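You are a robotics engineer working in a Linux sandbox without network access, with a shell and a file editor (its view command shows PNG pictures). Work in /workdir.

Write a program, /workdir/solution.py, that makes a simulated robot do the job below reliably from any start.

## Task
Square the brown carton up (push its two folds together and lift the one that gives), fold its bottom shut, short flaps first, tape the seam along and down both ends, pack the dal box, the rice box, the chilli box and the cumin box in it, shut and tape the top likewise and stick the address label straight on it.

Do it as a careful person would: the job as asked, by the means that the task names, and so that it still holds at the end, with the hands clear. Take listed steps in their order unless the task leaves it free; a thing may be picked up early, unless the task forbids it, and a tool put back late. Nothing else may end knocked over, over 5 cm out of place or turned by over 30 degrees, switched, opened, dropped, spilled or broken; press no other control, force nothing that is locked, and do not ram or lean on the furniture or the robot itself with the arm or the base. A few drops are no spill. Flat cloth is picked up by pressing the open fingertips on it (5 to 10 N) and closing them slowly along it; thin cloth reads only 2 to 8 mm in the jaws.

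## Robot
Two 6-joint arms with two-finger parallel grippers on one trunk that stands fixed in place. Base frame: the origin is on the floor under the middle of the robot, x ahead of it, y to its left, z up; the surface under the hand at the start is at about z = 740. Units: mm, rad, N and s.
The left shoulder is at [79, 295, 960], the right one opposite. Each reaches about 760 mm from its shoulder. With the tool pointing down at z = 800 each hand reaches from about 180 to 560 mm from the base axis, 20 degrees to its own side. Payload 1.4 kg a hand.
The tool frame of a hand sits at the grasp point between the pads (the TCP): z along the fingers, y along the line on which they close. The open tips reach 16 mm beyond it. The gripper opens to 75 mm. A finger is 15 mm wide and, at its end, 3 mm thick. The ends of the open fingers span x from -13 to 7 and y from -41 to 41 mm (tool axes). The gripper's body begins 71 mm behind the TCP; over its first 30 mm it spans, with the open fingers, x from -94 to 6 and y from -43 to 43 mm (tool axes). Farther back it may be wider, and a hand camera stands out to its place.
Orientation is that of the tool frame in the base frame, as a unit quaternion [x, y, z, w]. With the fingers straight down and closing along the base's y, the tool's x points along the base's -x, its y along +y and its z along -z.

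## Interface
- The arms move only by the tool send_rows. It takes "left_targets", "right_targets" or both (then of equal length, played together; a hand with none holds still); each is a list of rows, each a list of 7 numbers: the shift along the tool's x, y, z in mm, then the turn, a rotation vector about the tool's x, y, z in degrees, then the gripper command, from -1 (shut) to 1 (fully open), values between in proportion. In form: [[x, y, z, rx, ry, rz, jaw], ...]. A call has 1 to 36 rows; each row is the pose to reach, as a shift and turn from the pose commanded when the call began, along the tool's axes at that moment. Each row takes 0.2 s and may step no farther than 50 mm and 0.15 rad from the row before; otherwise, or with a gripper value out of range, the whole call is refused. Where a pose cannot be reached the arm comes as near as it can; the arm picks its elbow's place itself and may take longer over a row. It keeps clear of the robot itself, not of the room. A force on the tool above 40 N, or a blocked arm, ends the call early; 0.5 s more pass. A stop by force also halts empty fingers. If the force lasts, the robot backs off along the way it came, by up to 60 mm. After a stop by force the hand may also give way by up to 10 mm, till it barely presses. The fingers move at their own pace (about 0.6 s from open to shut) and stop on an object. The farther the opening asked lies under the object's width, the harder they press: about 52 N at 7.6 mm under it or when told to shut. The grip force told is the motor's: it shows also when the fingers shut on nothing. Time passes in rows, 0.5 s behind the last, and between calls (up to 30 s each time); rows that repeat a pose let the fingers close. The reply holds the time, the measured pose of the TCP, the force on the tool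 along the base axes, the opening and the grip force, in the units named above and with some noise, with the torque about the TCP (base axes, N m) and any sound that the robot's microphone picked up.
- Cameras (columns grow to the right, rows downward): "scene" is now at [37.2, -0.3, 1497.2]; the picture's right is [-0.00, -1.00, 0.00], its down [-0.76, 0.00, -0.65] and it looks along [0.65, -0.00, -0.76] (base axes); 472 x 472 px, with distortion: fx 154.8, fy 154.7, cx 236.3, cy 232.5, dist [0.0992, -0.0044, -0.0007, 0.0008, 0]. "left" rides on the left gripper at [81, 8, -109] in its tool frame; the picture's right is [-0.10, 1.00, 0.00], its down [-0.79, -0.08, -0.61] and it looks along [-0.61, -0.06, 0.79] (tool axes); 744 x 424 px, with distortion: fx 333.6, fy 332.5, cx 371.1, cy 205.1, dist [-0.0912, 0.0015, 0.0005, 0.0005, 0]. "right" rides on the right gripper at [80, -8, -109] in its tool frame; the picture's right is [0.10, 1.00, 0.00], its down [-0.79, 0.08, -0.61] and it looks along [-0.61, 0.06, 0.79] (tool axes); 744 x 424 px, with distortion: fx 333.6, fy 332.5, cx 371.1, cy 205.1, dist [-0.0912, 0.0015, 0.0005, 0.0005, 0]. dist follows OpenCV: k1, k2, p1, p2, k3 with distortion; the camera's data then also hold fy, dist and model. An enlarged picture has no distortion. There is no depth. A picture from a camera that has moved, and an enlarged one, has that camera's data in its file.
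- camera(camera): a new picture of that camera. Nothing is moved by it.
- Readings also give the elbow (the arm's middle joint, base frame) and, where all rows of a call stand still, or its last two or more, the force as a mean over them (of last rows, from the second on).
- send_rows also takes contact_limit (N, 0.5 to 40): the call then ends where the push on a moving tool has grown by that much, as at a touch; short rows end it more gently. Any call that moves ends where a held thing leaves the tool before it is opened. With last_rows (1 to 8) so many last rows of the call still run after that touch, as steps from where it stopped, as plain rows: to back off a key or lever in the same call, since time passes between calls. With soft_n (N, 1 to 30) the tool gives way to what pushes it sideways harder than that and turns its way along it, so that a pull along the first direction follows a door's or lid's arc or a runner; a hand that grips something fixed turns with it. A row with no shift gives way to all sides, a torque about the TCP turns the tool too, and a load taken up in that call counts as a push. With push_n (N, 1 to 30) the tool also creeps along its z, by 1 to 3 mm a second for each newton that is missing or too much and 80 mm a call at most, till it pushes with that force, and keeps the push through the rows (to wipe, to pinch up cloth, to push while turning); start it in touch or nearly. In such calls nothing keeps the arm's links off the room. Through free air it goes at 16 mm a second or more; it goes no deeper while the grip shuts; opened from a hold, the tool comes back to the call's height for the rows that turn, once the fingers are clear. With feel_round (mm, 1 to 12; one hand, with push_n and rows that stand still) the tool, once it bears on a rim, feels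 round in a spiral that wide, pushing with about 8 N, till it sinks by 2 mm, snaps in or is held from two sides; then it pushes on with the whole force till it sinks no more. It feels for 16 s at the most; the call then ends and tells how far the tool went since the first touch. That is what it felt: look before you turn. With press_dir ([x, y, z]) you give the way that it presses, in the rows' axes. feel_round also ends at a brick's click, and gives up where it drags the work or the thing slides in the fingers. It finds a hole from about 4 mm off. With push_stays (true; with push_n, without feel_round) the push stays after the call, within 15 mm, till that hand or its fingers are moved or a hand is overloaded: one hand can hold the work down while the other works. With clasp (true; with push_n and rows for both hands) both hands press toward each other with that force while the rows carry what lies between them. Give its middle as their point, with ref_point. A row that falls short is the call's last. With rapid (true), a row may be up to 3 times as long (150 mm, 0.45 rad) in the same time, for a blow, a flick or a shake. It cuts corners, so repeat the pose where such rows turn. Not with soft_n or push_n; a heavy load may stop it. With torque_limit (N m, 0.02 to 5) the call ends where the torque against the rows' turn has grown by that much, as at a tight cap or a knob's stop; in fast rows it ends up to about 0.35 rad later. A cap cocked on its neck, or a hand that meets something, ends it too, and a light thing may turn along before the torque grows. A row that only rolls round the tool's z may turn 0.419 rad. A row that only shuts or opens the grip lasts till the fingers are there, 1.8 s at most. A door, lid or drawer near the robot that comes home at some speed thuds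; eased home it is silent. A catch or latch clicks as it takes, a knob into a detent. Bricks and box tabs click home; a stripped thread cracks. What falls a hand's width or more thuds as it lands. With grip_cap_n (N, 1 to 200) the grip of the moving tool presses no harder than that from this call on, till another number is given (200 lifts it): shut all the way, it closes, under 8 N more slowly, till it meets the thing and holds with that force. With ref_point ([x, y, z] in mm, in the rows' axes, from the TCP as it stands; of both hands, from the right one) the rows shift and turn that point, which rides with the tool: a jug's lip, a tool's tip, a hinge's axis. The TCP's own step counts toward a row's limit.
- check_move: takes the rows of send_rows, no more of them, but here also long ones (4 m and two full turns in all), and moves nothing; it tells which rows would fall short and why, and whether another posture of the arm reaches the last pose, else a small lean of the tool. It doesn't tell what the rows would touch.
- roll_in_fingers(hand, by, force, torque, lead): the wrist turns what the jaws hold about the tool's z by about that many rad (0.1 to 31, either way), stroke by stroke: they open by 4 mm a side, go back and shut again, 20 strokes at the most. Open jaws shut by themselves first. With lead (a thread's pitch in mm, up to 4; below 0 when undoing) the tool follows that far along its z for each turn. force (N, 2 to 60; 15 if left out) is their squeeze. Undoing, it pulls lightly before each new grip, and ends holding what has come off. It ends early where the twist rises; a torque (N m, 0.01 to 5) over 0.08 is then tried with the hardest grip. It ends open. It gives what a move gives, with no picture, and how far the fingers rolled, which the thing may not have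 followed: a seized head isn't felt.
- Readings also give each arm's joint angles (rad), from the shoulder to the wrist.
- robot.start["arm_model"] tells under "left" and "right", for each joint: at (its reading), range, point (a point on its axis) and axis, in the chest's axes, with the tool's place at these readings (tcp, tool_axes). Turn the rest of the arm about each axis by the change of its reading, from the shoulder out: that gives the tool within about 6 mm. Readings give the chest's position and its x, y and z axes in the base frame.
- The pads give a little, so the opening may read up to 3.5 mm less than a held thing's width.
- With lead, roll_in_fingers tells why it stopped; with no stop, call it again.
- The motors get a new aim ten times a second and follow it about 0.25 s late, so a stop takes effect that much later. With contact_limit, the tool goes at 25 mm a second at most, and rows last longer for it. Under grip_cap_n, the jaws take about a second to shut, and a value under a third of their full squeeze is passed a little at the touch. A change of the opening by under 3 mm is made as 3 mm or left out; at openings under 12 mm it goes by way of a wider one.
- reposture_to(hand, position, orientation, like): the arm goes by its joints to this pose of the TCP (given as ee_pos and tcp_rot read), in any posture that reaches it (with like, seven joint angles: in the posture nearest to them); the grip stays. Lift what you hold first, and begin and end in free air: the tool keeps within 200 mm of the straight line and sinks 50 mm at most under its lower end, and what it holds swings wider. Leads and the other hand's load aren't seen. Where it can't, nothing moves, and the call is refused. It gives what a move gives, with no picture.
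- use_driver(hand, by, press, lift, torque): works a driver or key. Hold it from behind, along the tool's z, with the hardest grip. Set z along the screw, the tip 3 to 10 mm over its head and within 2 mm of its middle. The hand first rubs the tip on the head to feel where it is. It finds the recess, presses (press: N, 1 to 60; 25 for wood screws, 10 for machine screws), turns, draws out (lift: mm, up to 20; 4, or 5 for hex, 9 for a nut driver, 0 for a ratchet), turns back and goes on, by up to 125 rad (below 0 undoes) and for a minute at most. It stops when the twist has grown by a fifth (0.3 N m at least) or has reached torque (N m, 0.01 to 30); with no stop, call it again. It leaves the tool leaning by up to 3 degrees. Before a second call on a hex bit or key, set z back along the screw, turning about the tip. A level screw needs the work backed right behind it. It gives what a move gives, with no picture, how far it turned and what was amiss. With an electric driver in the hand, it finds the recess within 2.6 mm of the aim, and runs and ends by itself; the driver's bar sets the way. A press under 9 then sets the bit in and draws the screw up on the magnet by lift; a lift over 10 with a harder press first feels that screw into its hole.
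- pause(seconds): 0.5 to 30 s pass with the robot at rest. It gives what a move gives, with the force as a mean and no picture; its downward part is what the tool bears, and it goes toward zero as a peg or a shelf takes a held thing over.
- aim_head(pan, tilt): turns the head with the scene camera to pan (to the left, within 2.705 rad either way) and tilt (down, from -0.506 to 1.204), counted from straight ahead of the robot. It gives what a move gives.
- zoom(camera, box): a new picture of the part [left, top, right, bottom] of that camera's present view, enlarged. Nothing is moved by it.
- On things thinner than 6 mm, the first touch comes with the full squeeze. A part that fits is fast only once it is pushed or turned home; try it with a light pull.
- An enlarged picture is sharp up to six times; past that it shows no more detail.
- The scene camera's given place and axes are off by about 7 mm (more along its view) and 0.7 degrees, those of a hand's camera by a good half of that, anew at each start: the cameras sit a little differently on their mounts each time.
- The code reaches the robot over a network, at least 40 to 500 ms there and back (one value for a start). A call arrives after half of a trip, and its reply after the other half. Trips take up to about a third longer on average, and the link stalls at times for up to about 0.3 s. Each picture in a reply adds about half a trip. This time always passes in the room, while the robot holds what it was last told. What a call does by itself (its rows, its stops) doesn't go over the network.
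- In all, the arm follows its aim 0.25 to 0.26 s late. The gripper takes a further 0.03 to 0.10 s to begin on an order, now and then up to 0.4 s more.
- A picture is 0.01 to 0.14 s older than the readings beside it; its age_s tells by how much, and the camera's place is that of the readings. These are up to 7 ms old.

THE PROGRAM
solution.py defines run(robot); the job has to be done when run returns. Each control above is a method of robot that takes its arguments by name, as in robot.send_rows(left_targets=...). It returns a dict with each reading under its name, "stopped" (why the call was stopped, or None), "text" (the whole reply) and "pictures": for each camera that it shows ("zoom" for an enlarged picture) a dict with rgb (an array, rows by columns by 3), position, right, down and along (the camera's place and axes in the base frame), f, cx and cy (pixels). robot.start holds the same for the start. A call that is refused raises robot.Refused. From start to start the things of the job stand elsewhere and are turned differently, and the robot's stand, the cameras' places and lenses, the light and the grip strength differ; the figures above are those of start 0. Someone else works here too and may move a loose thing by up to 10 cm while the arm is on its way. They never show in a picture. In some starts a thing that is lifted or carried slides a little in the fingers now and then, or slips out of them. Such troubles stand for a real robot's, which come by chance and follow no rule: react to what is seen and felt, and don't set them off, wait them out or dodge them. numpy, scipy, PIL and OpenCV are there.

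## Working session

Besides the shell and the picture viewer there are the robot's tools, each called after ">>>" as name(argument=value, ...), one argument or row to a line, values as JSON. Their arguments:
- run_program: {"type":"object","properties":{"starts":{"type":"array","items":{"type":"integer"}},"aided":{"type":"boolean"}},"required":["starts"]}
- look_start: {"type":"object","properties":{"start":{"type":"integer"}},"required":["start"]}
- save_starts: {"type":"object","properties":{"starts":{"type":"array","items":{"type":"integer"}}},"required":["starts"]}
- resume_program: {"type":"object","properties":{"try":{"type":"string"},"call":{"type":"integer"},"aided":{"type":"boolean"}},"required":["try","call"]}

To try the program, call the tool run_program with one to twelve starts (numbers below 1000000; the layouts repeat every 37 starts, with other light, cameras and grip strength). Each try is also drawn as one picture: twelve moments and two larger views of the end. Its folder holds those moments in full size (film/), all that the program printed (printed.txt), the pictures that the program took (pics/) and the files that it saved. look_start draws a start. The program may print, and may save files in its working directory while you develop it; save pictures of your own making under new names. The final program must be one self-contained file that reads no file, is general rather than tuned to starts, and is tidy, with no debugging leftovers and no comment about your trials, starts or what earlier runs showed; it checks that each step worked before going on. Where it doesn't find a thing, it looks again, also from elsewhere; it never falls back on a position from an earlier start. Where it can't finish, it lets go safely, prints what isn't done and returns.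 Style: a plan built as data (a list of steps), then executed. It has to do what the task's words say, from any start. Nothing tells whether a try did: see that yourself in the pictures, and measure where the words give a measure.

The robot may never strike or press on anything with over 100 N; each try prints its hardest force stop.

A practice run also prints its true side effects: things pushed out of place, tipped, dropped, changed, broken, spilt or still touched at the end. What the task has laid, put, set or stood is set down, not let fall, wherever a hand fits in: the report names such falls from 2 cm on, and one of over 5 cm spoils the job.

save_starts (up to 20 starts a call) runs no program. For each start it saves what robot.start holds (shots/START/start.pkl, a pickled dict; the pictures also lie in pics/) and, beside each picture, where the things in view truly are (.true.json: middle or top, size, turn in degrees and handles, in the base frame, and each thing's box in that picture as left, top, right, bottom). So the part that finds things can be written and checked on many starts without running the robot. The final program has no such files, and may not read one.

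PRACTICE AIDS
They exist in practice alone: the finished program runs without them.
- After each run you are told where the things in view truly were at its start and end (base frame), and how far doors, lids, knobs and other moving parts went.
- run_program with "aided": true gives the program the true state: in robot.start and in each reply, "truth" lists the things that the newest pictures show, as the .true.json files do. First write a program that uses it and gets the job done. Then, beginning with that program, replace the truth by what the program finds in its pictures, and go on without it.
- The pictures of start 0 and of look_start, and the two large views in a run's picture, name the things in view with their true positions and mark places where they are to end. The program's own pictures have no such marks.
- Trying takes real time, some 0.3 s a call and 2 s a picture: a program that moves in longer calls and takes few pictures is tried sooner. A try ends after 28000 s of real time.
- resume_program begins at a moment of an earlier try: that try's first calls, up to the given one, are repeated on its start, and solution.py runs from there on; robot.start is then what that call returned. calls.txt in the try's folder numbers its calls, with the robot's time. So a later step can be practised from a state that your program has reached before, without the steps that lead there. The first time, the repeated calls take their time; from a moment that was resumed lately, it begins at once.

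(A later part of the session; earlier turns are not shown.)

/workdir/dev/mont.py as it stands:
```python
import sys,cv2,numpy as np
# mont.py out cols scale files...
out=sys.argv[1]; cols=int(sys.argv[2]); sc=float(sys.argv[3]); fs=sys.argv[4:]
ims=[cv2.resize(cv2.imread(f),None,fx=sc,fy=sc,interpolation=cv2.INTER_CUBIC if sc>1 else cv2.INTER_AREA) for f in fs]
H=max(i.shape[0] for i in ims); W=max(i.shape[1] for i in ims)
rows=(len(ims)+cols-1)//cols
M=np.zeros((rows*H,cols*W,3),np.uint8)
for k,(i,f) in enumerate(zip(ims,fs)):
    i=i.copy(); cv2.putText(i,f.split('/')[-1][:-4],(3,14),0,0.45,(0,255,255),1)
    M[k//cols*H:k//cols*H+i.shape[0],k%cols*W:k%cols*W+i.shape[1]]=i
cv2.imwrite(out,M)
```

```bash
cd /workdir; cat src/e_job.py
```

```text
# ---------------------------------------------------------------- the steps

class Job:
    def __init__(self, robot):
        self.rig = Rig(robot)
        self.eyes = Eyes(self.rig)
        self.boxes = {}
        self.carton = self.spot = self.flat_spot = None
        self.gun = self.gun_home = self.gun_park = self.label = None
        self.edges = self.fixed = None

    def look(self, shape):
        self.carton = self.eyes.carton(self.carton, shape)
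        return self.carton

    # -- making room

    def survey(self):
        rig, eyes = self.rig, self.eyes
        rig.call('aim_head', pan=0, tilt=0.95)
        rig.move({h: eased(h, rig.pose(h)[0] + 40 * Z, rig.pose(h)[1]) for h in HANDS})
        rig.rest()
        top, fixed = table_map(eyes.scene())
        self.edges, self.fixed = Room(~top), Room(fixed)
        self.look('flat')
        self.gun = self.gun_home = eyes.gun(None)
        self.label = eyes.label(None)
        self.boxes = {name: eyes.box(name, None) for name in BOXES}
        self.choose_spots()

    def choose_spots(self):
        """Where the carton is squared up and worked on, and where the gun lies meanwhile."""
        edges, fixed = self.edges, self.fixed
        spots = [Place(60 + r * cos(a), r * sin(a), 87 + a) for a in range(-10, 21, 2) for r in range(340, 431, 10)]
        self.spot = spot = min(spots, key=lambda c: (
            5 * edges.lack(c, POINT, 125) + 5 * fixed.lack(c, POINT, 195) + edges.lack(c.moved(400), POINT, 40) / 3
            + 2 * abs(c.yaw - 94) + abs(np.hypot(c.x - 60, c.y) - 390) / 2))
        flats = [spot.moved(25 + s, t, turn) for s in range(-40, 101, 20) for t in range(-40, 41, 10) for turn in (-15, -10, -5, 0)]
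        gun = Room(covered(self.gun, GUN_SHAPE))
        self.flat_spot = flat = min(flats, key=lambda c: (
            5 * edges.lack(c, patch(-300, 130, 0, 0), 90) + 5 * fixed.lack(c, FLAT_SHAPE, 25) + gun.lack(c, PRISING_ZONE, 10) / 2
            + c.distance(spot.moved(25)) / 2 + abs(c.yaw - spot.yaw)))
        work = Room(covered(spot, WORK_ZONE))
        parks = [Place(x, y, bearing([x - 60, y + 300]) + a).moved(55, -17)
                 for x in range(300, 521, 20) for y in range(-600, -299, 20) for a in (-100, -90, -80, -72, 72, 80, 90, 100)]
        self.gun_park = min(parks, key=lambda g: (
            5 * edges.lack(g, GUN_ZONE, 5) + 5 * fixed.lack(g, GUN_SHAPE, 25) + work.lack(g, GUN_SHAPE, 0)
            + abs(np.hypot(*(g.at(-55, 17) - arm_base('right'))[:2]) - 360) / 3))

    def clear_boxes(self):
        sweep = [covered(self.carton.toward(self.flat_spot, k), FLAT_SHAPE) for k in (0, 0.5, 1)]
        zone = Room(np.any(sweep + [covered(self.spot, WORK_ZONE), covered(self.flat_spot, PRISING_ZONE)], 0))
        for name in sorted(BOXES, key=lambda n: zone.lack(self.boxes[n], POINT, 500)):
            for attempt in range(4):
                if not zone.lack(self.boxes[name], box_shape(name), 0):
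                    break
                try:
                    self.move_box(name, self.free_place(name, zone))
                    break
                except Slipped:
                    self.free_hand('left')
                    self.boxes[name] = self.eyes.box(name, self.boxes[name])

    def free_place(self, name, zone):
        shape = box_shape(name)
        others = Room(np.any([self.edges.free < 0] + [covered(p, box_shape(n)) for n, p in self.boxes.items() if n != name], 0))
        places = [Place(x, y, yaw) for x in range(240, 741, 20) for y in range(100, 681, 20) for yaw in (0, 45, 90, 135)]
        return min(places, key=lambda p: (
            9 * self.fixed.lack(p, shape, 40) + 9 * others.lack(p, shape, 28)
            + 3 * zone.lack(p, shape, 15) + max(0, abs(np.hypot(p.x - 60, p.y - 300) - 370) - 100) + p.distance(self.boxes[name]) / 20))

    # -- the boxes

    def take_box(self, name, grips):
        """Takes the box by the handiest of the grips, and returns that grip."""
        rig = self.rig
        width = BOXES[name][1]
        for attempt in range(3):
            box = self.boxes[name] = self.eyes.box(name, self.boxes[name])
            grip = min(grips(box), key=lambda g: awkward(box, name, g))
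            rig.swing(on_box(box, name, grip, 130, 70), on_box(box, name, grip, 60), hold=1)
            box = self.boxes[name] = self.eyes.box(name, box, 'left')
            rig.move(on_box(box, name, grip, 40), on_box(box, name, grip), step=15, hold=2)
            rig.jaws('left', 0, hold=5, grip_cap_n=BOX_SQUEEZE)
            if abs(rig.gap('left') - width) < 8:
                return grip
            rig.jaws('left', 70)
            rig.move(on_box(box, name, grip, 130))
            rig.rest('left')
        raise Trouble('could not take the %s box' % name)

    def move_box(self, name, to):
        rig = self.rig
        grip = self.take_box(name, lambda box: [Grip(turn, 0, 0) for turn in (0, 180)])
        to = min((to, to.moved(turn=180)), key=lambda p: awkward(p, name, grip))
        rig.move(on_box(self.boxes[name], name, grip, 100), step=25)
        rig.swing(on_box(to, name, grip, 100), on_box(to, name, grip, 25))
        rig.move(on_box(to, name, grip), step=10, hold=1)
        rig.jaws('left', 70)
        rig.move(on_box(to, name, grip, 130))
        self.boxes[name] = to
        rig.rest('left')

    def pack(self, name):
        """Brings the box where it can be gripped for its slot, puts it in and sees that it is there."""
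        _, _, shift, lean = SLOTS[name]
        grips = lambda box: [Grip(turn, shift, lean) for turn in (0, 180)]
        for attempt in range(6):
            c = self.centre('open', FACE['top'] - 35)
            if self.eyes.packed(name, c):
                del self.boxes[name]
                return
            self.boxes[name] = box = self.eyes.box(name, self.boxes[name])
            try:
                if attempt < 2 and min(awkward(box, name, g) for g in grips(box)) > 26:
                    self.move_box(name, self.free_place(name, Room(covered(c, patch(-240, 240, -190, 190)))))
                else:
                    self.put_in(name, self.take_box(name, grips))
            except Slipped:
                self.free_hand('left')
        raise Trouble('the %s box is not in the carton' % name)

    def put_in(self, name, grip):
        rig, box = self.rig, self.boxes[name]
        s, t = SLOTS[name][:2]
        rig.move(on_box(box, name, grip, 60), on_box(box, name, grip, 160), on_box(box, name, grip, 255), step=25)
        c = self.look('open')
        inside = lambda lift, t=t: on_box(c.moved(s - (lift > 150) * s / 3, t), name, grip._replace(turn=0), lift + 8)
        rig.swing(inside(250, t / 2), hold=1)
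        grep(self, 'above', True)
        rig.move(inside(200, t / 2), inside(160, t / 2), inside(110), inside(70), inside(30), inside(30, t / 2), inside(30), inside(0), step=12, hold=2)
        grep(self, 'in')
        rig.jaws('left', BOXES[name][1] + 10)
        rig.move(inside(40), inside(110, t / 2), inside(160, t / 2), inside(200, t / 2), step=20)
        rig.rest('left')

    # -- the gun

    def take_gun(self, taping):
        rig = self.rig
        for attempt in range(3):
            rig.swing(on_gun(self.gun, taping, 150, gap=70), on_gun(self.gun, taping, 70), hold=1)
            self.gun = self.eyes.gun(self.gun, 'right')
            rig.move(on_gun(self.gun, taping, 45), on_gun(self.gun, taping), step=15, hold=2)
            rig.jaws('right', 0)
            if 15 < rig.gap('right') < 32:
                rig.move(on_gun(self.gun, taping, 40, True), step=15)
                return
            rig.jaws('right', 70)
            rig.move(on_gun(self.gun, taping, 130))
            rig.rest('right')
            self.gun = self.eyes.gun(self.gun)
        raise Trouble('could not take the tape gun')

    def lay_gun(self, place, taping):
        rig = self.rig
        try:
            rig.swing(on_gun(place, taping, 100, True), on_gun(place, taping, 30, True))
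            rig.move(on_gun(place, taping, 0, True), on_gun(place, taping), step=10, hold=1)
        except Slipped:
            pass
        self.gun = place
        self.free_hand('right')

    def free_hand(self, hand):
        rig = self.rig
        rig.jaws(hand, 70)
        p, R = rig.pose(hand)
        rig.move({hand: eased(hand, p + max(30, (990 if self.carton.distance(Place(*p)) < 150 else 900) - p[2]) * Z, R)})
        rig.rest(hand)

    def bring_gun(self, place):
        """Has the gun lie at the place, by way of its parking place if one grip can't do it."""
        for attempt in range(5):
            self.gun = gun = self.eyes.gun(self.gun)
            if gun.distance(place) < 25 and abs(wrap(gun.yaw - place.yaw)) < 8:
                return
            taping, to = max(((taping, to) for to in (place, self.gun_park) for taping in (False, True)),
                             key=lambda way: min(margin(on_gun(gun, way[0])), margin(on_gun(way[1], way[0])), 2))
            try:
                self.take_gun(taping)
                self.rig.move(on_gun(self.gun, taping, 100, True), step=25)
            except Slipped:
                self.free_hand('right')
                continue
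            self.lay_gun(to, taping)
        raise Trouble('could not put the tape gun in its place')

    def park_gun(self):
        self.bring_gun(self.gun_park)

    def return_gun(self):
        self.bring_gun(self.gun_home)

    # -- squaring up

    def place_flat(self):
        """Drags the flat carton with a fingertip on each end."""
        rig, to = self.rig, self.flat_spot
        self.gun = self.eyes.gun(self.gun)
        if Room(covered(self.gun, GUN_SHAPE)).lack(to, PRISING_ZONE, 0):
            self.park_gun()
        on = lambda c, z, force=0: {**pressing('left', c.at(60, 0, z), force), **pressing('right', c.at(-230, 0, z), force)}
        for attempt in range(3):
            c = self.look('flat')
            if c.distance(to) < 18 and abs(c.yaw - to.yaw) < 4:
                return
            rig.swing(on(c, 880), on(c, 775))
            rig.move(on(c, 753), on(c, 753, 6), step=8, hold=1)
            rig.move(*[on(c.toward(to, k), 753, 6) for k in (0.25, 0.5, 0.75, 1)], step=12, hold=2)
            rig.move(on(to, 765), on(to, 880), step=25)
            self.carton = to
            rig.rest()

    def square_up(self):
        rig = self.rig
        for higher in (0, -2, 2, -4, 4):
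            c = self.look('flat')
            level = lambda z: prising(c, 0, dict.fromkeys(HANDS, z), out=17)
            rig.swing(level(880), level(770))
            rig.move(level(736), step=12, hold=2)
            floor = {h: rig.tip(h)[2] for h in HANDS}
            floor['right'] += higher
            at = lambda angle: prising(c, angle, floor, np.interp(angle, [9, 15, 25, 40, 60, 90], [20, 15, 10, 5, 2, 1]))
            rig.move(prising(c, 2, floor, 0, 15), prising(c, 2, floor, 3), step=6, hold=1)
            rig.move(at(2), *map(at, range(5, 27, 3)), step=12, hold=1)
            grep(self, 'prised')
            wanted = prising(c, 26, floor)
            if np.linalg.norm((rig.pose('left')[0] - rig.pose('right')[0]) - (wanted['left'].p - wanted['right'].p)) < 22:
                break
            rig.move(prising(c, 26, floor, 0, 30), level(880), step=20)
            rig.rest()
        else:
            raise Trouble('the folds did not give')
        rig.move(*map(at, range(29, 102, 3)), hold=1)
        rig.move({'left': touch('left', c.at(170, 0, 770), leaning(c, -50))}, {'left': touch('left', c.at(260, 0, 900), leaning(c, -40))})
        rig.move(*[overbending(c, a, force=np.interp(a, [101, 120], [0, 4])) for a in range(104, 135, 3)], hold=10)
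        grep(self, 'bent')
        rig.move(*[overbending(c, a, 190) for a in range(135, 80, -5)], overbending(c, 80, 230))
        rig.rest()
        self.carton = c.moved(-15)

    # -- moving the carton

    def slide(self, z, line, to):
        """Takes the carton lightly between two fingertips and slides it to another place."""
        rig, c = self.rig, self.carton
        rig.move(squeezing(c, line, z, out=25))
        rig.move(squeezing(c, line, z), squeezing(c, line, z, 4), step=8, hold=1)
        turn = to.yaw - c.yaw
        rig.move(*[squeezing(c.toward(to, k), line + k * turn, z, 4) for k in np.linspace(0, 1, 3 + int(abs(turn) / 7))[1:]], step=15, hold=1)
        rig.move(squeezing(to, line + turn, z), squeezing(to, line + turn, z, out=25), step=12)
        self.carton = to
        return line + turn

    def centre(self, shape, z):
        """Brings the carton back to its spot if it has strayed."""
        c = self.look(shape)
        if c.distance(self.spot) > 25 or abs(c.yaw - self.spot.yaw) > 6:
            self.rig.swing(squeezing(c, c.yaw, z + 70, out=70))
            line = self.slide(z, c.yaw, self.spot)
            self.rig.move(squeezing(self.spot, line, z + 70, out=70))
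            self.rig.rest()
            c = self.look(shape)
        return c

    def turn_round(self, side):
        rig, z = self.rig, FACE[side] - 35
        line = self.look(side).yaw
        rig.swing(squeezing(self.carton, line, z + 60, out=70))
        for yaw, normal in ((135, 0), (225, 90), (180 + self.spot.yaw, 180)):
            c = self.look(side)
            rig.move(*[squeezing(c, a, z, out=30) for a in np.linspace(line, c.yaw - normal, 10)])
            line = self.slide(z, c.yaw - normal, self.spot._replace(yaw=yaw))
        self.carton = self.spot
        rig.move(squeezing(self.carton, line, z + 60, out=70))
        rig.rest()

    def roll_over(self, shape, heights, first, last):
        """Lifts the carton between both hands and rolls it about its long axis."""
        rig, c, spot = self.rig, self.centre(shape, heights[0]), self.spot
        low, high, end = heights
        rig.swing(clasping(c, low + 70, 25, out=60))
        rig.move(clasping(c, low, first, out=25))
        rig.move(clasping(c, low, first), clasping(c, low, first, 10), step=8, hold=1)
        grep(self, 'clasped')
        rig.move(clasping(spot, high, first, 10), step=10, hold=1)
        rig.move(*[clasping(spot, high, a, 10) for a in range(first + 5, last + 1, 5)], hold=1)
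        grep(self, 'rolled', True)
        rig.move(clasping(spot, end - 5, last, 10, weight=0), step=8, hold=1)
        grep(self, 'down')
        rig.move(clasping(spot, end, last), clasping(spot, end, last, out=25), step=8)
        rig.move(clasping(spot, end + 90, min(last, 160), out=70))
        self.carton = spot
        rig.rest()

    def stand_up(self):
        self.roll_over('tube', (832, 920, 877), 25, 115)

    def flip(self):
        self.roll_over('bottom', (855, 908, 814), 8, 188)

    # -- the flaps

    def fold_short(self, side):
        rig, z = self.rig, FACE[side]
        c = self.centre('stand' if side == 'bottom' else 'open', z - 40)
        most = 160 if side == 'bottom' else 110
        rig.swing(on_short_flaps(c, z + 30, 0, 70), on_short_flaps(c, z, 0, 25))
        rig.move(*[on_short_flaps(c, z, a, force=np.interp(a, [0, 20, 90, 130], [0, 2, 2, 4])) for a in range(0, most + 1, 10)], step=15)
        rig.pause(12)
        grep(self, 'short')
        rig.move(*[on_short_flaps(c, z, a, 10) for a in range(most - 10, 39, -10)], on_short_flaps(c, z + 20, 20, 70), step=20)
        rig.rest()

    def fold_long(self, side):
        """Folds the long flaps and leaves the left hand holding them down."""
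        rig, z = self.rig, FACE[side]
        c = self.look(side + ' ajar')
        near = lambda *how: on_near_flap(c, z, *how)
        far = lambda *how: on_far_flap(c, z, *how)
        both = lambda *how: {**near(*how), **far(*how)}

        def fold(hands, first, last):
            rig.move(*[hands(a, 0, np.interp(a, [0, 15, 75, 90], [0, 6, 6, 10])) for a in np.linspace(first, last, 12)], step=12, hold=1)
            grep(self, 'long %d' % last, True)

        rig.swing(on_near_flap(c, z + 50, 0, 60), near(0, 12))
        if side == 'top':
            rig.swing(bridging(c, z, 80, back=220), bridging(c, z, 80, back=100), bridging(c, z, 80))
            rig.move(bridging(c, z, 0, 10), step=8, hold=1)
            grep(self, 'bridge', True)
            fold(near, 0, 48)
            rig.move(bridging(c, z, 30), bridging(c, z, 40, back=100), bridging(c, z, 80, back=220), step=25)
            fold(near, 48, 65)
        rig.swing(on_far_flap(c, z + 30, 0, 25, 0, 170), far(0, 25, 0, 130))
        rig.move(far(0, 24, 0, 70), far(0, 22, 0, 20), far(0, 10), step=25, hold=1)
        fold(far if side == 'top' else both, 0, 65)
        fold(both, 65, 90)
        c = self.look(side)
        rig.move(holding(c, z, 9, gap=0, t=-22), step=10, hold=1)
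        rig.move(holding(c, z, 10), step=4, hold=2)
        rig.move({**holding(c, z, 14), **far(90, 40)}, far(90, 60, 0, 130), step=20)
        rig.rest('right')
        grep(self, 'held', True)

    # -- taping

    def hold_down(self, side):
        c, z = self.centre(side, FACE[side] - 35), FACE[side]
        self.rig.swing(holding(c, z + 70, 0, s=110), holding(c, z + 15, 0))
        self.rig.move(holding(c, z, 0), holding(c, z, 14), step=8, hold=1)

    def let_go(self, side):
        self.rig.move(holding(self.carton, FACE[side] + 10, 0), holding(self.carton, FACE[side] + 70, 0, s=130), step=20)
        self.rig.rest('left')

    def felt(self, c, s, t, z, along):
        """The carton's place as the roller, which leans on a wall, feels it."""
        p, R = self.rig.pose('right')
        miss = (p + R @ ROLLER - c.at(s, t, z)) @ along
        grep(self, 'felt %.0f' % miss)
        return Place(*(c.at() + miss * along)[:2], c.yaw)

    def tape_half(self, side):
        """Rolls tape up the right end and on to just past the middle of the seam."""
        for attempt in range(3):
            self.park_gun()
            try:
                self.take_gun(True)
                self.roll_tape(side)
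                break
            except Slipped:
                self.free_hand('right')
        else:
            raise Trouble('the tape gun kept slipping')
        self.lay_gun(self.gun_park, True)
        self.let_go(side)
        self.park_gun()
        grep(self, 'taped', True)

    def roll_tape(self, side):
        rig, c, top = self.rig, self.look(side), FACE[side]
        z, end, near = top + ROLLER_SAG, -END - ROLLER_RADIUS, -HALF - ROLLER_SIDE
        rig.move({**on_gun(self.gun, True, 190, True), **holding(c, top, 22)})
        rig.swing(rolling(c, -260, -60, z + 30))
        rig.move(rolling(c, -170, near - 35, z + 10), rolling(c, -85, near - 35, z - 25), hold=1)
        rig.move(rolling(c, -85, near, z - 25, 2.5 * c.f), step=8, hold=2)
        c = self.felt(c, -85, near, z - 25, c.f)
        rig.move(rolling(c, -85, near - 25, z - 25), rolling(c, end - 35, near - 25, z - 40), rolling(c, end - 35, 0, z - 55), hold=1)
        rig.heard = ''
        rig.move({**rolling(c, end, 0, z - 55, 6 * c.e), **holding(c, top, 22, 2)}, step=8, hold=1)
        grep(self, 'wall')
        rig.move(rolling(c, end, 0, z - 8, 6 * c.e), step=6, hold=1)
        aim = self.felt(c, end, 0, z - 8, c.e)
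        rig.move(rolling(aim, end, 0, z, 5 * c.e), rolling(aim, end, 0, z + 19, 2 * c.e),
                 {**rolling(aim, -112, 0, z + 20), **holding(aim, top, 14)}, step=5, hold=1)
        rig.move(rolling(aim, -112, 0, z + ROLLER_RADIUS, -7 * Z), step=6, hold=1)
        grep(self, 'top')
        rig.move(rolling(aim, 14, 0, z + ROLLER_RADIUS, -7 * Z), step=8, hold=1)
        grep(self, 'mid')
        rig.move(rolling(aim, 10, 0, z + 25), rolling(aim, 0, 0, z + 110), step=20)
        rig.move(rolling(aim, -260, 0, z + 70))

    # -- the label

    def stick_label(self):
        rig, top = self.rig, FACE['top']
        to = self.look('top').moved(t=-42)
        self.label = label = self.eyes.label(self.label)
        rig.swing(on_label(label, -110, 880, 30), on_label(label, -85, 822), hold=1)
        rig.move(on_label(label, -35, 812), step=12, hold=1)
        rig.jaws('right', 0)
        rig.move(on_label(label, -50, 830), on_label(label, -70, 890), step=8)
        rig.move(on_label(label, -80, top + 110))
        rig.swing(on_label(to, -27, top + 105, dip=32), hold=2)
        rig.move(on_label(to, -27, top + 4, dip=32), step=8, hold=2)
        rig.swing(pressing('left', to.at(60, 0, top + 70)), pressing('left', to.at(25, 0, top + 15)))
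        rig.move(pressing('left', to.at(25, 0, top), 5), step=8, hold=2)
        rig.jaws('right', 12)
        rig.move(on_label(to, -70, top + 10, dip=32), step=8)
        rig.move(on_label(to, -130, top + 90, dip=32))
        rig.rest('right')
        for s in (40, 14, -14, -40):
            rig.move(*[pressing('left', to.at(s, t, top + z), force) for t in (-22, 22) for z, force in ((12, 0), (0, 6), (0, 6), (12, 0))], step=20)
        rig.move(pressing('left', to.at(60, 0, top + 70)))
        rig.rest('left')


# ---------------------------------------------------------------- the plan

def shut(side):
    return [('fold the short flaps of the ' + side, Job.fold_short, side),
            ('fold the long flaps of the ' + side, Job.fold_long, side),
            ('tape one end and half the seam of the ' + side, Job.tape_half, side),
            ('turn the carton round', Job.turn_round, side),
            ('hold the %s down' % side, Job.hold_down, side),
            ('tape the other end and half of the ' + side, Job.tape_half, side)]


PLAN = [('find the things', Job.survey),
        ('make room', Job.clear_boxes),
        ('lay the flat carton ready', Job.place_flat),
        ('square the carton up', Job.square_up),
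        ('lay the tape gun ready', Job.park_gun),
        ('stand the carton bottom up', Job.stand_up),
        *shut('bottom'),
        ('turn the carton over', Job.flip),
        *[('pack the %s box' % name, Job.pack, name) for name in BOXES],
        *shut('top'),
        ('stick the label on', Job.stick_label),
        ('put the tape gun back', Job.return_gun)]
```

```bash
cd /workdir; cat dev/b.sh dev/full.py dev/dbg.py dev/truth.py dev/lg.sh dev/show.sh dev/lab.py; ls dev runs
```

```text
#!/bin/bash
# b.sh experiment.py : truth eyes unless V=1
cd /workdir
if [ -n "$V" ]; then S=$(ls src/*.py | grep -v z_); else S=$(ls src/*.py | grep -v -e z_ -e c_); fi
cat $S dev/dbg.py dev/truth.py "$@" > solution.py
echo "raw_run = run; run = guarded(run)" >> solution.py
def run(robot):
    job = Job(robot); restore(job); first = getattr(job, 'step', 0) + (0 if not hasattr(job, 'done') else job.done)
    for k, (what, step, *args) in list(enumerate(PLAN))[first:LAST]:
        job.step, job.done = k, 0
        log('==', k, what, 'call', NCALL[0], 't=%.0f' % job.rig.state['time'])
        step(job, *args)
        if k == 0: log('== spot', np.round(job.spot), 'flat', np.round(job.flat_spot), 'park', np.round(job.gun_park))
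        job.done = 1; job.rig.pause(0.5); save_state(job.rig)
    job.eyes.carton(job.carton, 'top')
LAST = 99
# ======== development hooks
import os, pickle, glob, builtins, traceback
np.set_printoptions(suppress=True, linewidth=200)
def log(*a):
    with open('dbg.txt', 'a') as f: builtins.print(*a, file=f)
def T(rig, name):
    for t in rig.state.get('truth', []):
        if t['name'] == name: return t
def cstate(rig):
    o = {}
    for t in rig.state.get('truth', []):
        n = t['name']
        if n.startswith('brown'):
            n = ''.join(w[0] for w in n.split()[2:]) or 'C'
            o[n] = t['now'] if 'now' in t else (t.get('centre', t.get('top')), t.get('yaw'), t.get('tilt'))
    return ' '.join('%s:%s' % (k, str(o[k]).replace('.0', '').replace(' ', '')) for k in (('i',) if 'i' in o else ('C',)) + ('lw','lbf','rbf','fbf','bbf','ltf','rtf','ftf','btf') if k in o and (k in 'iC' or min(abs(o[k]), abs(o[k] - 90)) > 2.2))
def rep(rig, tag='', hands=HANDS):
    o = []
    for h in hands:
        p, R = rig.pose(h)
        if np.linalg.norm(p - REST[h].p) < 30: continue
        o.append('%s tip%s e%s F%s g%.0f' % (h[0], rig.tip(h).round().astype(int), (p - rig.aim[h].p).round().astype(int), np.round(rig.state[h + '_contact_force']).astype(int), rig.gap(h)))
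    log('%s t=%.0f' % (tag, rig.state['time']), ' | '.join(o), cstate(rig))
_send, _call = Rig.send, Rig.call
def send(self, rows, options):
    for h in rows[0]:
        ms = [solve(h, *r[h][:2]) for r in rows]; k = int(np.argmin([m[1] for m in ms]))
        if ms[k][1] < 0.6: log('  !! reach', h, k, len(rows), rows[k][h].p.round(), ms[k][0].round(), round(ms[k][1], 1), [f.name + ':%d' % f.lineno for f in traceback.extract_stack()[-5:-2]])
    try: _send(self, rows, options)
    finally: save_state(self)
def call(self, name, **a):
    r = _call(self, name, **a); NCALL[0] += 1
    extra = [l for l in r['text'].split('\n') if l and not l.startswith(('time','left_','right_','chest','head pan','left joints','right joints'))]
    if name in ('send_rows', 'pause') and (extra or r['stopped']): log('  ##', round(r['time']), ' '.join(extra)[:70])
    return r
Rig.send, Rig.call = send, call
JOB = [None]; NCALL = [0]
def key(s): return np.r_[s['left_ee_pos'], s['right_ee_pos']]
def save_state(rig):
    d = {k: v for k, v in vars(JOB[0]).items() if k not in ('rig', 'eyes', 'edges', 'fixed')}
    if JOB[0].edges is not None and not os.path.exists('rooms.pkl'): pickle.dump((JOB[0].edges.free, JOB[0].fixed.free), open('rooms.pkl', 'wb'))
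    e = {k: v for k, v in vars(JOB[0].eyes).items() if k != 'rig' and not k.startswith('_')}
    with open('state2.pkl', 'ab') as f: pickle.dump((rig.state['time'], key(rig.state), pack(rig.aim), pack(d), pack(e)), f)
def pack(v):
    if isinstance(v, (Place, Goal)): return ('@', type(v).__name__, tuple(v))
    if isinstance(v, dict): return {k: pack(x) for k, x in v.items()}
    if isinstance(v, list): return [pack(x) for x in v]
    return v
def unpack(v):
    if isinstance(v, tuple) and len(v) == 3 and isinstance(v[0], str) and v[0] == '@': return globals()[v[1]](*v[2])
    if isinstance(v, dict): return {k: unpack(x) for k, x in v.items()}
    if isinstance(v, list): return [unpack(x) for x in v]
    return v
def states(fn):
    with open(fn, 'rb') as f:
        while True:
            try: yield pickle.load(f)
            except EOFError: return
def restore(job):
    JOB[0] = job; s = job.rig.state; best = None
    if s['time'] == 0: return
    for fn in sorted(glob.glob('/workdir/runs/*/state2.pkl'))[::-1]:
        for e in states(fn):
            if -0.01 < s['time'] - e[0] < 4 and np.abs(e[1] - key(s)).max() < 3 and (best is None or e[0] > best[0]): best = e; src = fn
        if best and abs(best[0] - s['time']) < 0.01: break
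    if best:
        job.rig.aim = unpack(best[2]); vars(job).update(unpack(best[3])); vars(job.eyes).update(unpack(best[4]))
        job.edges, job.fixed = Room.__new__(Room), Room.__new__(Room); job.edges.free, job.fixed.free = pickle.load(open(src.replace('state2', 'rooms'), 'rb'))
    log('restored', best and best[0], s['time'])

def guarded(f):
    def run(robot):
        try: f(robot)
        except Exception: log(traceback.format_exc()[-300:])
    return run


class TruthEyes:
    def __init__(self, rig): self.rig = rig; self._scene = None
    def zoom(self, P, half):
        if self._scene is None: self._scene = self.rig.call('camera', camera='scene')['pictures']['scene']
        c = self._scene; d = (np.array(P) - c['position']) @ np.array([c['right'], c['down'], c['along']]).T
        x = d[:2] / d[2]; u = c['f'] * x * (1 + 0.099 * (x @ x)) + [c['cx'], c['cy']]; w = half * c['f'] / np.linalg.norm(d)
        return self.rig.call('zoom', camera='scene', box=[int(v) for v in np.clip([u[0] - w, u[1] - w, u[0] + w, u[1] + w], 0, 472)])
    def scene(self):
        self._scene = self.rig.call('camera', camera='scene')['pictures']['scene']; self._all = {t['name']: t for t in self.rig.state['truth']}
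        pickle.dump(self._scene, open('scene.pkl', 'wb')); pickle.dump(self._all, open('all.pkl', 'wb')); return View(self._scene)
    def find(self, name, guess, z, half, camera='scene'):
        if camera != 'scene': self.rig.call('camera', camera=camera)
        elif guess is None: return self._all[name]
        else: self.zoom(guess.at(0, 0, z), half)
        if T(self.rig, name) is None: self.rig.call('camera', camera='scene')
        return T(self.rig, name)
    def carton(self, guess, shape):
        t = self.find('brown carton inside', guess, 860, 260)
        if DRY[0] and guess: return guess
        if t is None:
            t = T(self.rig, 'brown carton')
            if t is None: log('   carton not listed'); return guess
            p = Place(*t['centre'][:2], t['yaw']); t = dict(yaw=p.yaw, top=min((p.moved(t=k * 86.5 * (shape not in ('flat', 'tube')) - 44.5 * (shape in ('flat', 'tube')) * np.sign(p.f[0])) for k in (1, -1)), key=guess.distance))
        yaw = guess.yaw if guess else 90
        p = Place(*t['top'][:2], yaw + wrap(t['yaw'] - yaw, 180))
        if shape in ('flat', 'tube'): p = p.moved(t=44.5)
        if not guess or p.distance(guess) > 3: log('   carton', shape, np.round(p), 'guess', guess and np.round(guess))
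        return p
    def gun(self, guess, camera='scene'):
        t = self.find('red tape gun', guess, 770, 260, camera)
        if t is None or DRY[0] and guess: return guess
        p = Place(*t['centre'][:2], t['yaw'])
        if not guess or p.distance(guess) > 12 or t['tilt'] > 3: log('   gun', t['centre'], t['yaw'], t['tilt'], 'guess', guess and np.round(guess))
        return p
    def box(self, name, guess, camera='scene'):
        t = self.find(name + ' box', guess, 770, 200, camera)
        if t is None or DRY[0] and guess: return guess
        yaw = guess.yaw if guess else 0
        p = Place(*t['centre'][:2], yaw + wrap(t['yaw'] - yaw, 180))
        if guess and (p.distance(guess) > 8 or t['tilt'] > 3): log('   ', name, t['centre'], t['yaw'], t['tilt'], 'guess', np.round(guess))
        return p
    def packed(self, name, c):
        if DRY[0]: DRY.append(name); return DRY.count(name) > 2
        t = T(self.rig, name + ' box') or self.find(name + ' box', c, 800, 200)
        if t and c.distance(Place(*t['centre'])) < 110: log('   packed', name, c.local(t['centre']).round(), t['centre'][2], round(wrap(t['yaw'] - c.yaw, 180)), t['tilt']); return True
        return t is None
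    def label(self, guess):
        t = self.find('address label', guess, 815, 160)
        return guess if t is None else Place(*t['centre'][:2], t['yaw'] + 90)
DRY = [False]
def gun_true(rig):
    t = T(rig, 'red tape gun')
    if t is None or 'handles' not in t: return None
    p, R = rig.pose('right'); u0, w0 = R[:, 0], -R[:, 2]; G0 = np.column_stack([u0, np.cross(u0, w0), w0]); c = np.array(t['centre'], float)
    def f(x):
        G = Rotation.from_rotvec(x).as_matrix() @ G0
        return np.r_[G @ [-93.5, 17, 0] - (t['handles'][0] - c), 1.5 * (np.degrees(np.arccos(G[2, 2])) - t['tilt']), (G[:2, 0] @ [-sin(t['yaw']), cos(t['yaw'])]) * 90, x * 2]
    G = Rotation.from_rotvec(least_squares(f, np.zeros(3)).x).as_matrix() @ G0
    return c + G @ [141, 50, 0], p + R @ ROLLER
def grep(job, tag, pic=False):
    rig = job.rig
    if pic: TruthEyes.zoom(DEVEYES(rig), job.carton.at(0, 0, 870), 260)
    rep(rig, tag)
    if 10 < rig.gap('right') < 35 and rig.pose('right')[0][2] > 900:
        g = gun_true(rig)
        if g: log('      roller true', truec(job).local(g[0]).round(), round(g[0][2]), 'err', (g[0] - g[1]).round())
_de = []
def DEVEYES(rig):
    if not _de: _de.append(TruthEyes(rig))
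    return _de[0]
if 'Eyes' not in globals(): Eyes = TruthEyes
def truec(job):
    t = T(job.rig, 'brown carton inside')
    return Place(*t['top'][:2], job.carton.yaw + wrap(t['yaw'] - job.carton.yaw, 180)) if t else job.carton
#!/bin/bash
# lg.sh [pattern] : log of the last run's tries
cd /workdir; n=$(ls runs | tail -1 | cut -c1-3)
for d in runs/${n}_start${2:-*}; do echo "#### $d"; grep -v -e '^  ## [0-9]* heard: [rip, ]*$' $d/dbg.txt | grep -E "${1:-.}" | sed 's/  */ /g; s/\[ /[/g; s/,None//; s/\.0\b//g; s/\. / /g; s/\.\]/]/g' | cut -c1-200; done
#!/bin/bash
cd /workdir; d=$(ls -d runs/* | tail -1); echo $d; cat $d/dbg.txt; tail -3 $d/printed.txt | cut -c1-200; python3 dev/mont.py v/a.png ${1:-3} ${2:-1} $(ls $d/pics/*.png | tail -${3:-3})
import pickle,json,glob,os,sys,numpy as np
os.chdir('/workdir')
exec(''.join(open(f).read() for f in sorted(glob.glob('src/*.py')) if 'z_' not in f))
np.set_printoptions(suppress=True,linewidth=200,precision=2)
SURVEY=(0,3,7,13,17,20,24,29)
def survey(s): return pickle.load(open(f'runs/054_start{s}/survey.pkl','rb'))
def shot(s): return pickle.load(open(f'shots/{s}/start.pkl','rb'))
def truth_of(s):
    th={}
    for cc in ['scene','right','left']:
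        for t in json.load(open('/workdir/shots/%d/pics/000_%s.true.json'%(s,cc)))['things']: th[t['name']]=t
    return th
def tile(ims,cols,fn='v/a.png'):
    ims=[np.uint8(np.clip(i,0,255)) for i in ims]; ims=[np.dstack([i]*3) if i.ndim==2 else i for i in ims]
    H,W=max(i.shape[0] for i in ims),max(i.shape[1] for i in ims); m=np.zeros((H*-(-len(ims)//cols),W*cols,3),np.uint8)
    for k,i in enumerate(ims): m[k//cols*H:k//cols*H+i.shape[0],k%cols*W:k%cols*W+i.shape[1]]=i
    cv2.imwrite(fn,m[...,::-1])
dev:
arms.py
b.sh
boxpath.py
ceil.py
clear.py
dbg.py
dry.py
dry2.py
e1.py
e10.py
e11.py
e12.py
e13.py
e14.py
e15.py
e16.py
e17.py
e18.py
e19.py
e2.py
e20.py
e3.py
e4.py
e5.py
e6.py
e7.py
e8.py
e9.py
fitk.py
full.py
kin.py
lab.py
last.sh
lg.sh
lib0.py
mk.sh
mont.py
s1.py
s2.py
s3.py
show.sh
sv.py
t1.py
t2.py
t3.py
truth.py
vw.py
x1.py
x2.py
x3.py
x4.py

runs:
002_start1
004_start0
005_start0
006_start19
007_start19
008_start19
009_start19
010_start11
011_start11
012_start12
013_start12
014_start12
015_start12
016_start7
017_start7
018_start7
019_start7
020_start12
021_start12
022_start12
023_start12
024_start12
025_start12
026_start16
027_start16
028_start16
029_start16
030_start16
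031_start16
032_start16
033_start16
034_start16
035_start16
036_start16
037_start16
038_start16
039_start16
040_start16
041_start16
042_start16
043_start16
044_start16
045_start16
046_start16
047_start16
048_start16
049_start16
050_start16
051_start16
052_start16
053_start16
054_start0
054_start13
054_start17
054_start20
054_start24
054_start29
054_start3
054_start7
055_start24
056_start24
057_start24
058_start24
058_start7
```

```bash
cd /workdir; for d in runs/057_start24 runs/058_start24 runs/058_start7; do echo $d; grep -n -E 'long|held|short|== [6-8] ' $d/dbg.txt | head -10 | sed 's/  */ /g; s/\[ /[/g' | cut -c1-230; done; ls runs/058_start24/pics | head -60 | tr '\n' ' '; grep -n 'zoom' runs/058_start24/calls.txt | sed -n 1,24p | cut -c1-80
```

```text
runs/057_start24
20:== 6 fold the short flaps of the bottom call 88 t=191
23:short t=214 l tip[422 151 874] e[9 -18 8] F[0 -2 1] g0 | r tip[450 -26 885] e[2 32 20] F[0 6 4] g0 C:([358,57,877],-86,90) i:([444,64,921],-86,None) lw:87.2 lbf:151 rbf:151 fbf:-1.5 bbf:-1.5 ltf:0 rtf:0
24:== 7 fold the long flaps of the bottom call 96 t=225
26:long 65 t=242 l tip[412 74 959] e[3 -10 20] F[-5 1 2] g0 | r tip[484 44 979] e[24 4 40] F[4 2 7] g0 C:([335,58,876],-92,90) i:([422,55,921],-92,None) lw:87.7 lbf:91.9 rbf:92.1 fbf:64 bbf:35.5 ftf:2.6 btf:-1.2
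27:long 90 t=246 l tip[419 84 925] e[24 -12 38] F[-1 0 7] g0 | r tip[471 41 946] e[27 16 66] F[1 1 7] g0 C:([334,58,876],-92,90) i:([420,55,921],-92,None) lw:87.7 lbf:91.9 rbf:92.1 fbf:90.3 bbf:78.9 ltf:0 ftf:3.4 btf:-2
28:held t=259 l tip[439 105 928] e[30 -19 56] F[0 0 11] g60 | r tip[278 -569 1030] e[0 0 0] F[2 -2 2] g0 C:([335,58,876],-92,90) i:([422,55,921],-92,None) lw:87.7 lbf:91.9 rbf:92.1 fbf:90.3 bbf:87.4 ltf:0 ftf:2.2 btf:-0.8
29:== 8 tape one end and half the seam of the bottom call 110 t=260
94: ## 663 stopped in row 4 (left hand): the held thing left the tool; the commanded pose is now the measured one stopped in row 4 (left hand): the held thing left the tool; the commanded pose is now the measured one
107:<run_path>.Slipped: a move ended early: stopped in row 4 (left hand): the held thing left the tool; the commanded pose is now the measured one
runs/058_start24
18:== 6 fold the short flaps of the bottom call 87 t=194
20:short t=217 l tip[423 151 875] e[9 -19 9] F[0 -3 2] g0 | r tip[450 -25 885] e[2 32 19] F[-1 6 4] g0 i:([446,65,921],-86,None) lw:87.2 lbf:149.7 rbf:151.5
21:== 7 fold the long flaps of the bottom call 94 t=228
23:long 65 t=245 l tip[418 80 958] e[9 -8 25] F[-1 0 5] g0 | r tip[462 40 936] e[5 -1 5] F[2 0 2] g0 C:([293,97,876],-107,90) rbf:92.3 fbf:46.5 bbf:2.4
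24:long 90 t=248 l tip[410 93 904] e[18 -7 22] F[1 -2 4] g0 | r tip[441 23 868] e[-1 -1 -2] F[1 0 0] g0 i:([343,97,921],-110,None) lw:87.7 lbf:97.4 fbf:79.4
26: !! reach left 8 10 [335. 173. 914.] [0. 21. 109. 76. 30. -117.] 0.5 ['run:1033', 'run:1117', 'fold_long:849']
27:held t=264 l tip[352 157 896] e[2 -2 5] F[0 0 1] g60 i:([321,191,921],-122,None) lbf:101.9 fbf:43.4
28:== 8 tape one end and half the seam of the bottom call 109 t=265
runs/058_start7
18:== 6 fold the short flaps of the bottom call 105 t=230
20:short t=253 l tip[424 151 875] e[9 -22 9] F[-1 -4 3] g0 | r tip[455 -17 887] e[2 36 21] F[0 5 5] g0 i:([446,70,921],-83,None) lw:87 lbf:149.8 rbf:150.6
21:== 7 fold the long flaps of the bottom call 112 t=263
23:long 65 t=278 l tip[414 84 950] e[5 -8 18] F[1 -1 3] g0 | r tip[468 46 941] e[9 0 9] F[1 1 1] g0 i:([379,63,921],-106,None) fbf:65.4 bbf:9
24:long 90 t=282 l tip[408 93 907] e[17 -9 26] F[0 0 5] g0 | r tip[445 28 867] e[1 0 -3] F[0 0 -1] g0 i:([361,83,921],-110,None) lbf:101.3 bbf:8.7
26:held t=295 l tip[368 135 915] e[1 -10 26] F[-2 2 10] g60 i:([314,152,921],-120,None) lbf:95.8 bbf:-8.1 btf:7.1
27:== 8 tape one end and half the seam of the bottom call 127 t=296
000_left.json 000_left.png 000_right.json 000_right.png 000_scene.json 000_scene.png 005_scene.json 005_scene.png 007_zoom.json 007_zoom.png 010_left.json 010_left.png 022_zoom.json 022_zoom.png 024_left.json 024_left.png 037_zoom.json 037_zoom.png 039_left.json 039_left.png 053_zoom.json 053_zoom.png 054_zoom.json 054_zoom.png 057_right.json 057_right.png 070_zoom.json 070_zoom.png 071_zoom.json 071_zoom.png 080_zoom.json 080_zoom.png 082_zoom.json 082_zoom.png 096_zoom.json 096_zoom.png 098_zoom.json 098_zoom.png 106_scene.json 106_scene.png 107_zoom.json 107_zoom.png 114_zoom.json 114_zoom.png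 123_zoom.json 123_zoom.png 129_zoom.json 129_zoom.png 132_zoom.json 132_zoom.png 133_zoom.json 133_zoom.png 139_zoom.json 139_zoom.png 141_zoom.json 141_zoom.png 142_scene.json 142_scene.png 144_right.json 144_right.png 6:6 8.5 s zoom
17:17 30.4 s zoom
28:28 53.3 s zoom
40:40 77.7 s zoom
41:41 78.0 s zoom
53:53 103.4 s zoom
54:54 103.7 s zoom
60:60 123.5 s zoom
62:62 125.2 s zoom
73:73 159.8 s zoom
75:75 161.5 s zoom
82:82 180.7 s zoom
88:88 194.1 s zoom
95:95 228.2 s zoom
100:100 244.8 s zoom
102:102 248.6 s zoom
103:103 249.0 s zoom
108:108 263.8 s zoom
110:110 265.4 s zoom
117:117 276.8 s zoom
```

```bash
cd /workdir; ls runs/058_start7/pics | grep zoom.png | tr '\n' ' '; echo; ls runs/057_start24/pics | grep zoom.png | tr '\n' ' '; python3 dev/mont.py v/a.png 3 1 runs/058_start24/pics/{098,107,114}_zoom.png
```

```text
007_zoom.png 022_zoom.png 036_zoom.png 047_zoom.png 062_zoom.png 077_zoom.png 078_zoom.png 086_zoom.png 088_zoom.png 102_zoom.png 116_zoom.png 118_zoom.png 126_zoom.png 133_zoom.png 141_zoom.png 147_zoom.png 150_zoom.png 151_zoom.png 156_zoom.png 158_zoom.png 165_zoom.png 
007_zoom.png 021_zoom.png 036_zoom.png 052_zoom.png 053_zoom.png 068_zoom.png 070_zoom.png 079_zoom.png 081_zoom.png 095_zoom.png 097_zoom.png 098_zoom.png 107_zoom.png 114_zoom.png 115_zoom.png 124_zoom.png 130_zoom.png 133_zoom.png 139_zoom.png 141_zoom.png 148_zoom.png 175_zoom.png 177_zoom.png 179_zoom.png 186_zoom.png 192_zoom.png 202_zoom.png 203_zoom.png 208_zoom.png 215_zoom.png 241_zoom.png 243_zoom.png 252_zoom.png 259_zoom.png 266_zoom.png 268_zoom.png 269_zoom.png 276_zoom.png 283_zoom.png 284_zoom.png 285_zoom.png 292_zoom.png 299_zoom.png 300_zoom.png 301_zoom.png 309_zoom.png 315_zoom.png 317_zoom.png 318_zoom.png 
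```

View /workdir/v/a.png

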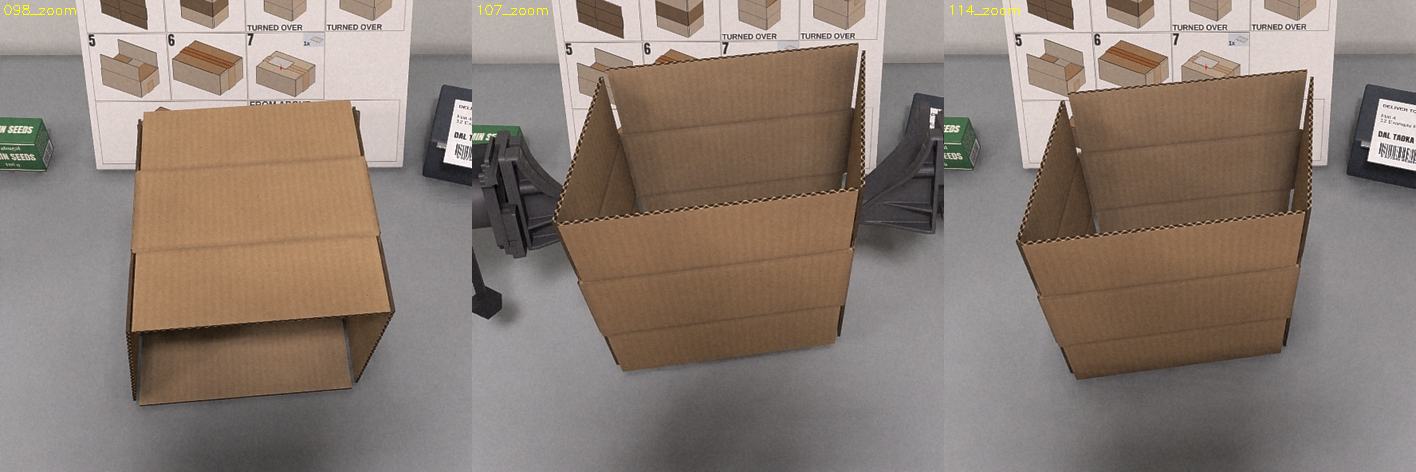

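```bash
cd /workdir; python3 dev/mont.py v/a.png 3 1 runs/058_start24/pics/{123,129}_zoom.png runs/058_start7/pics/147_zoom.png
```

```text
(no output)
```

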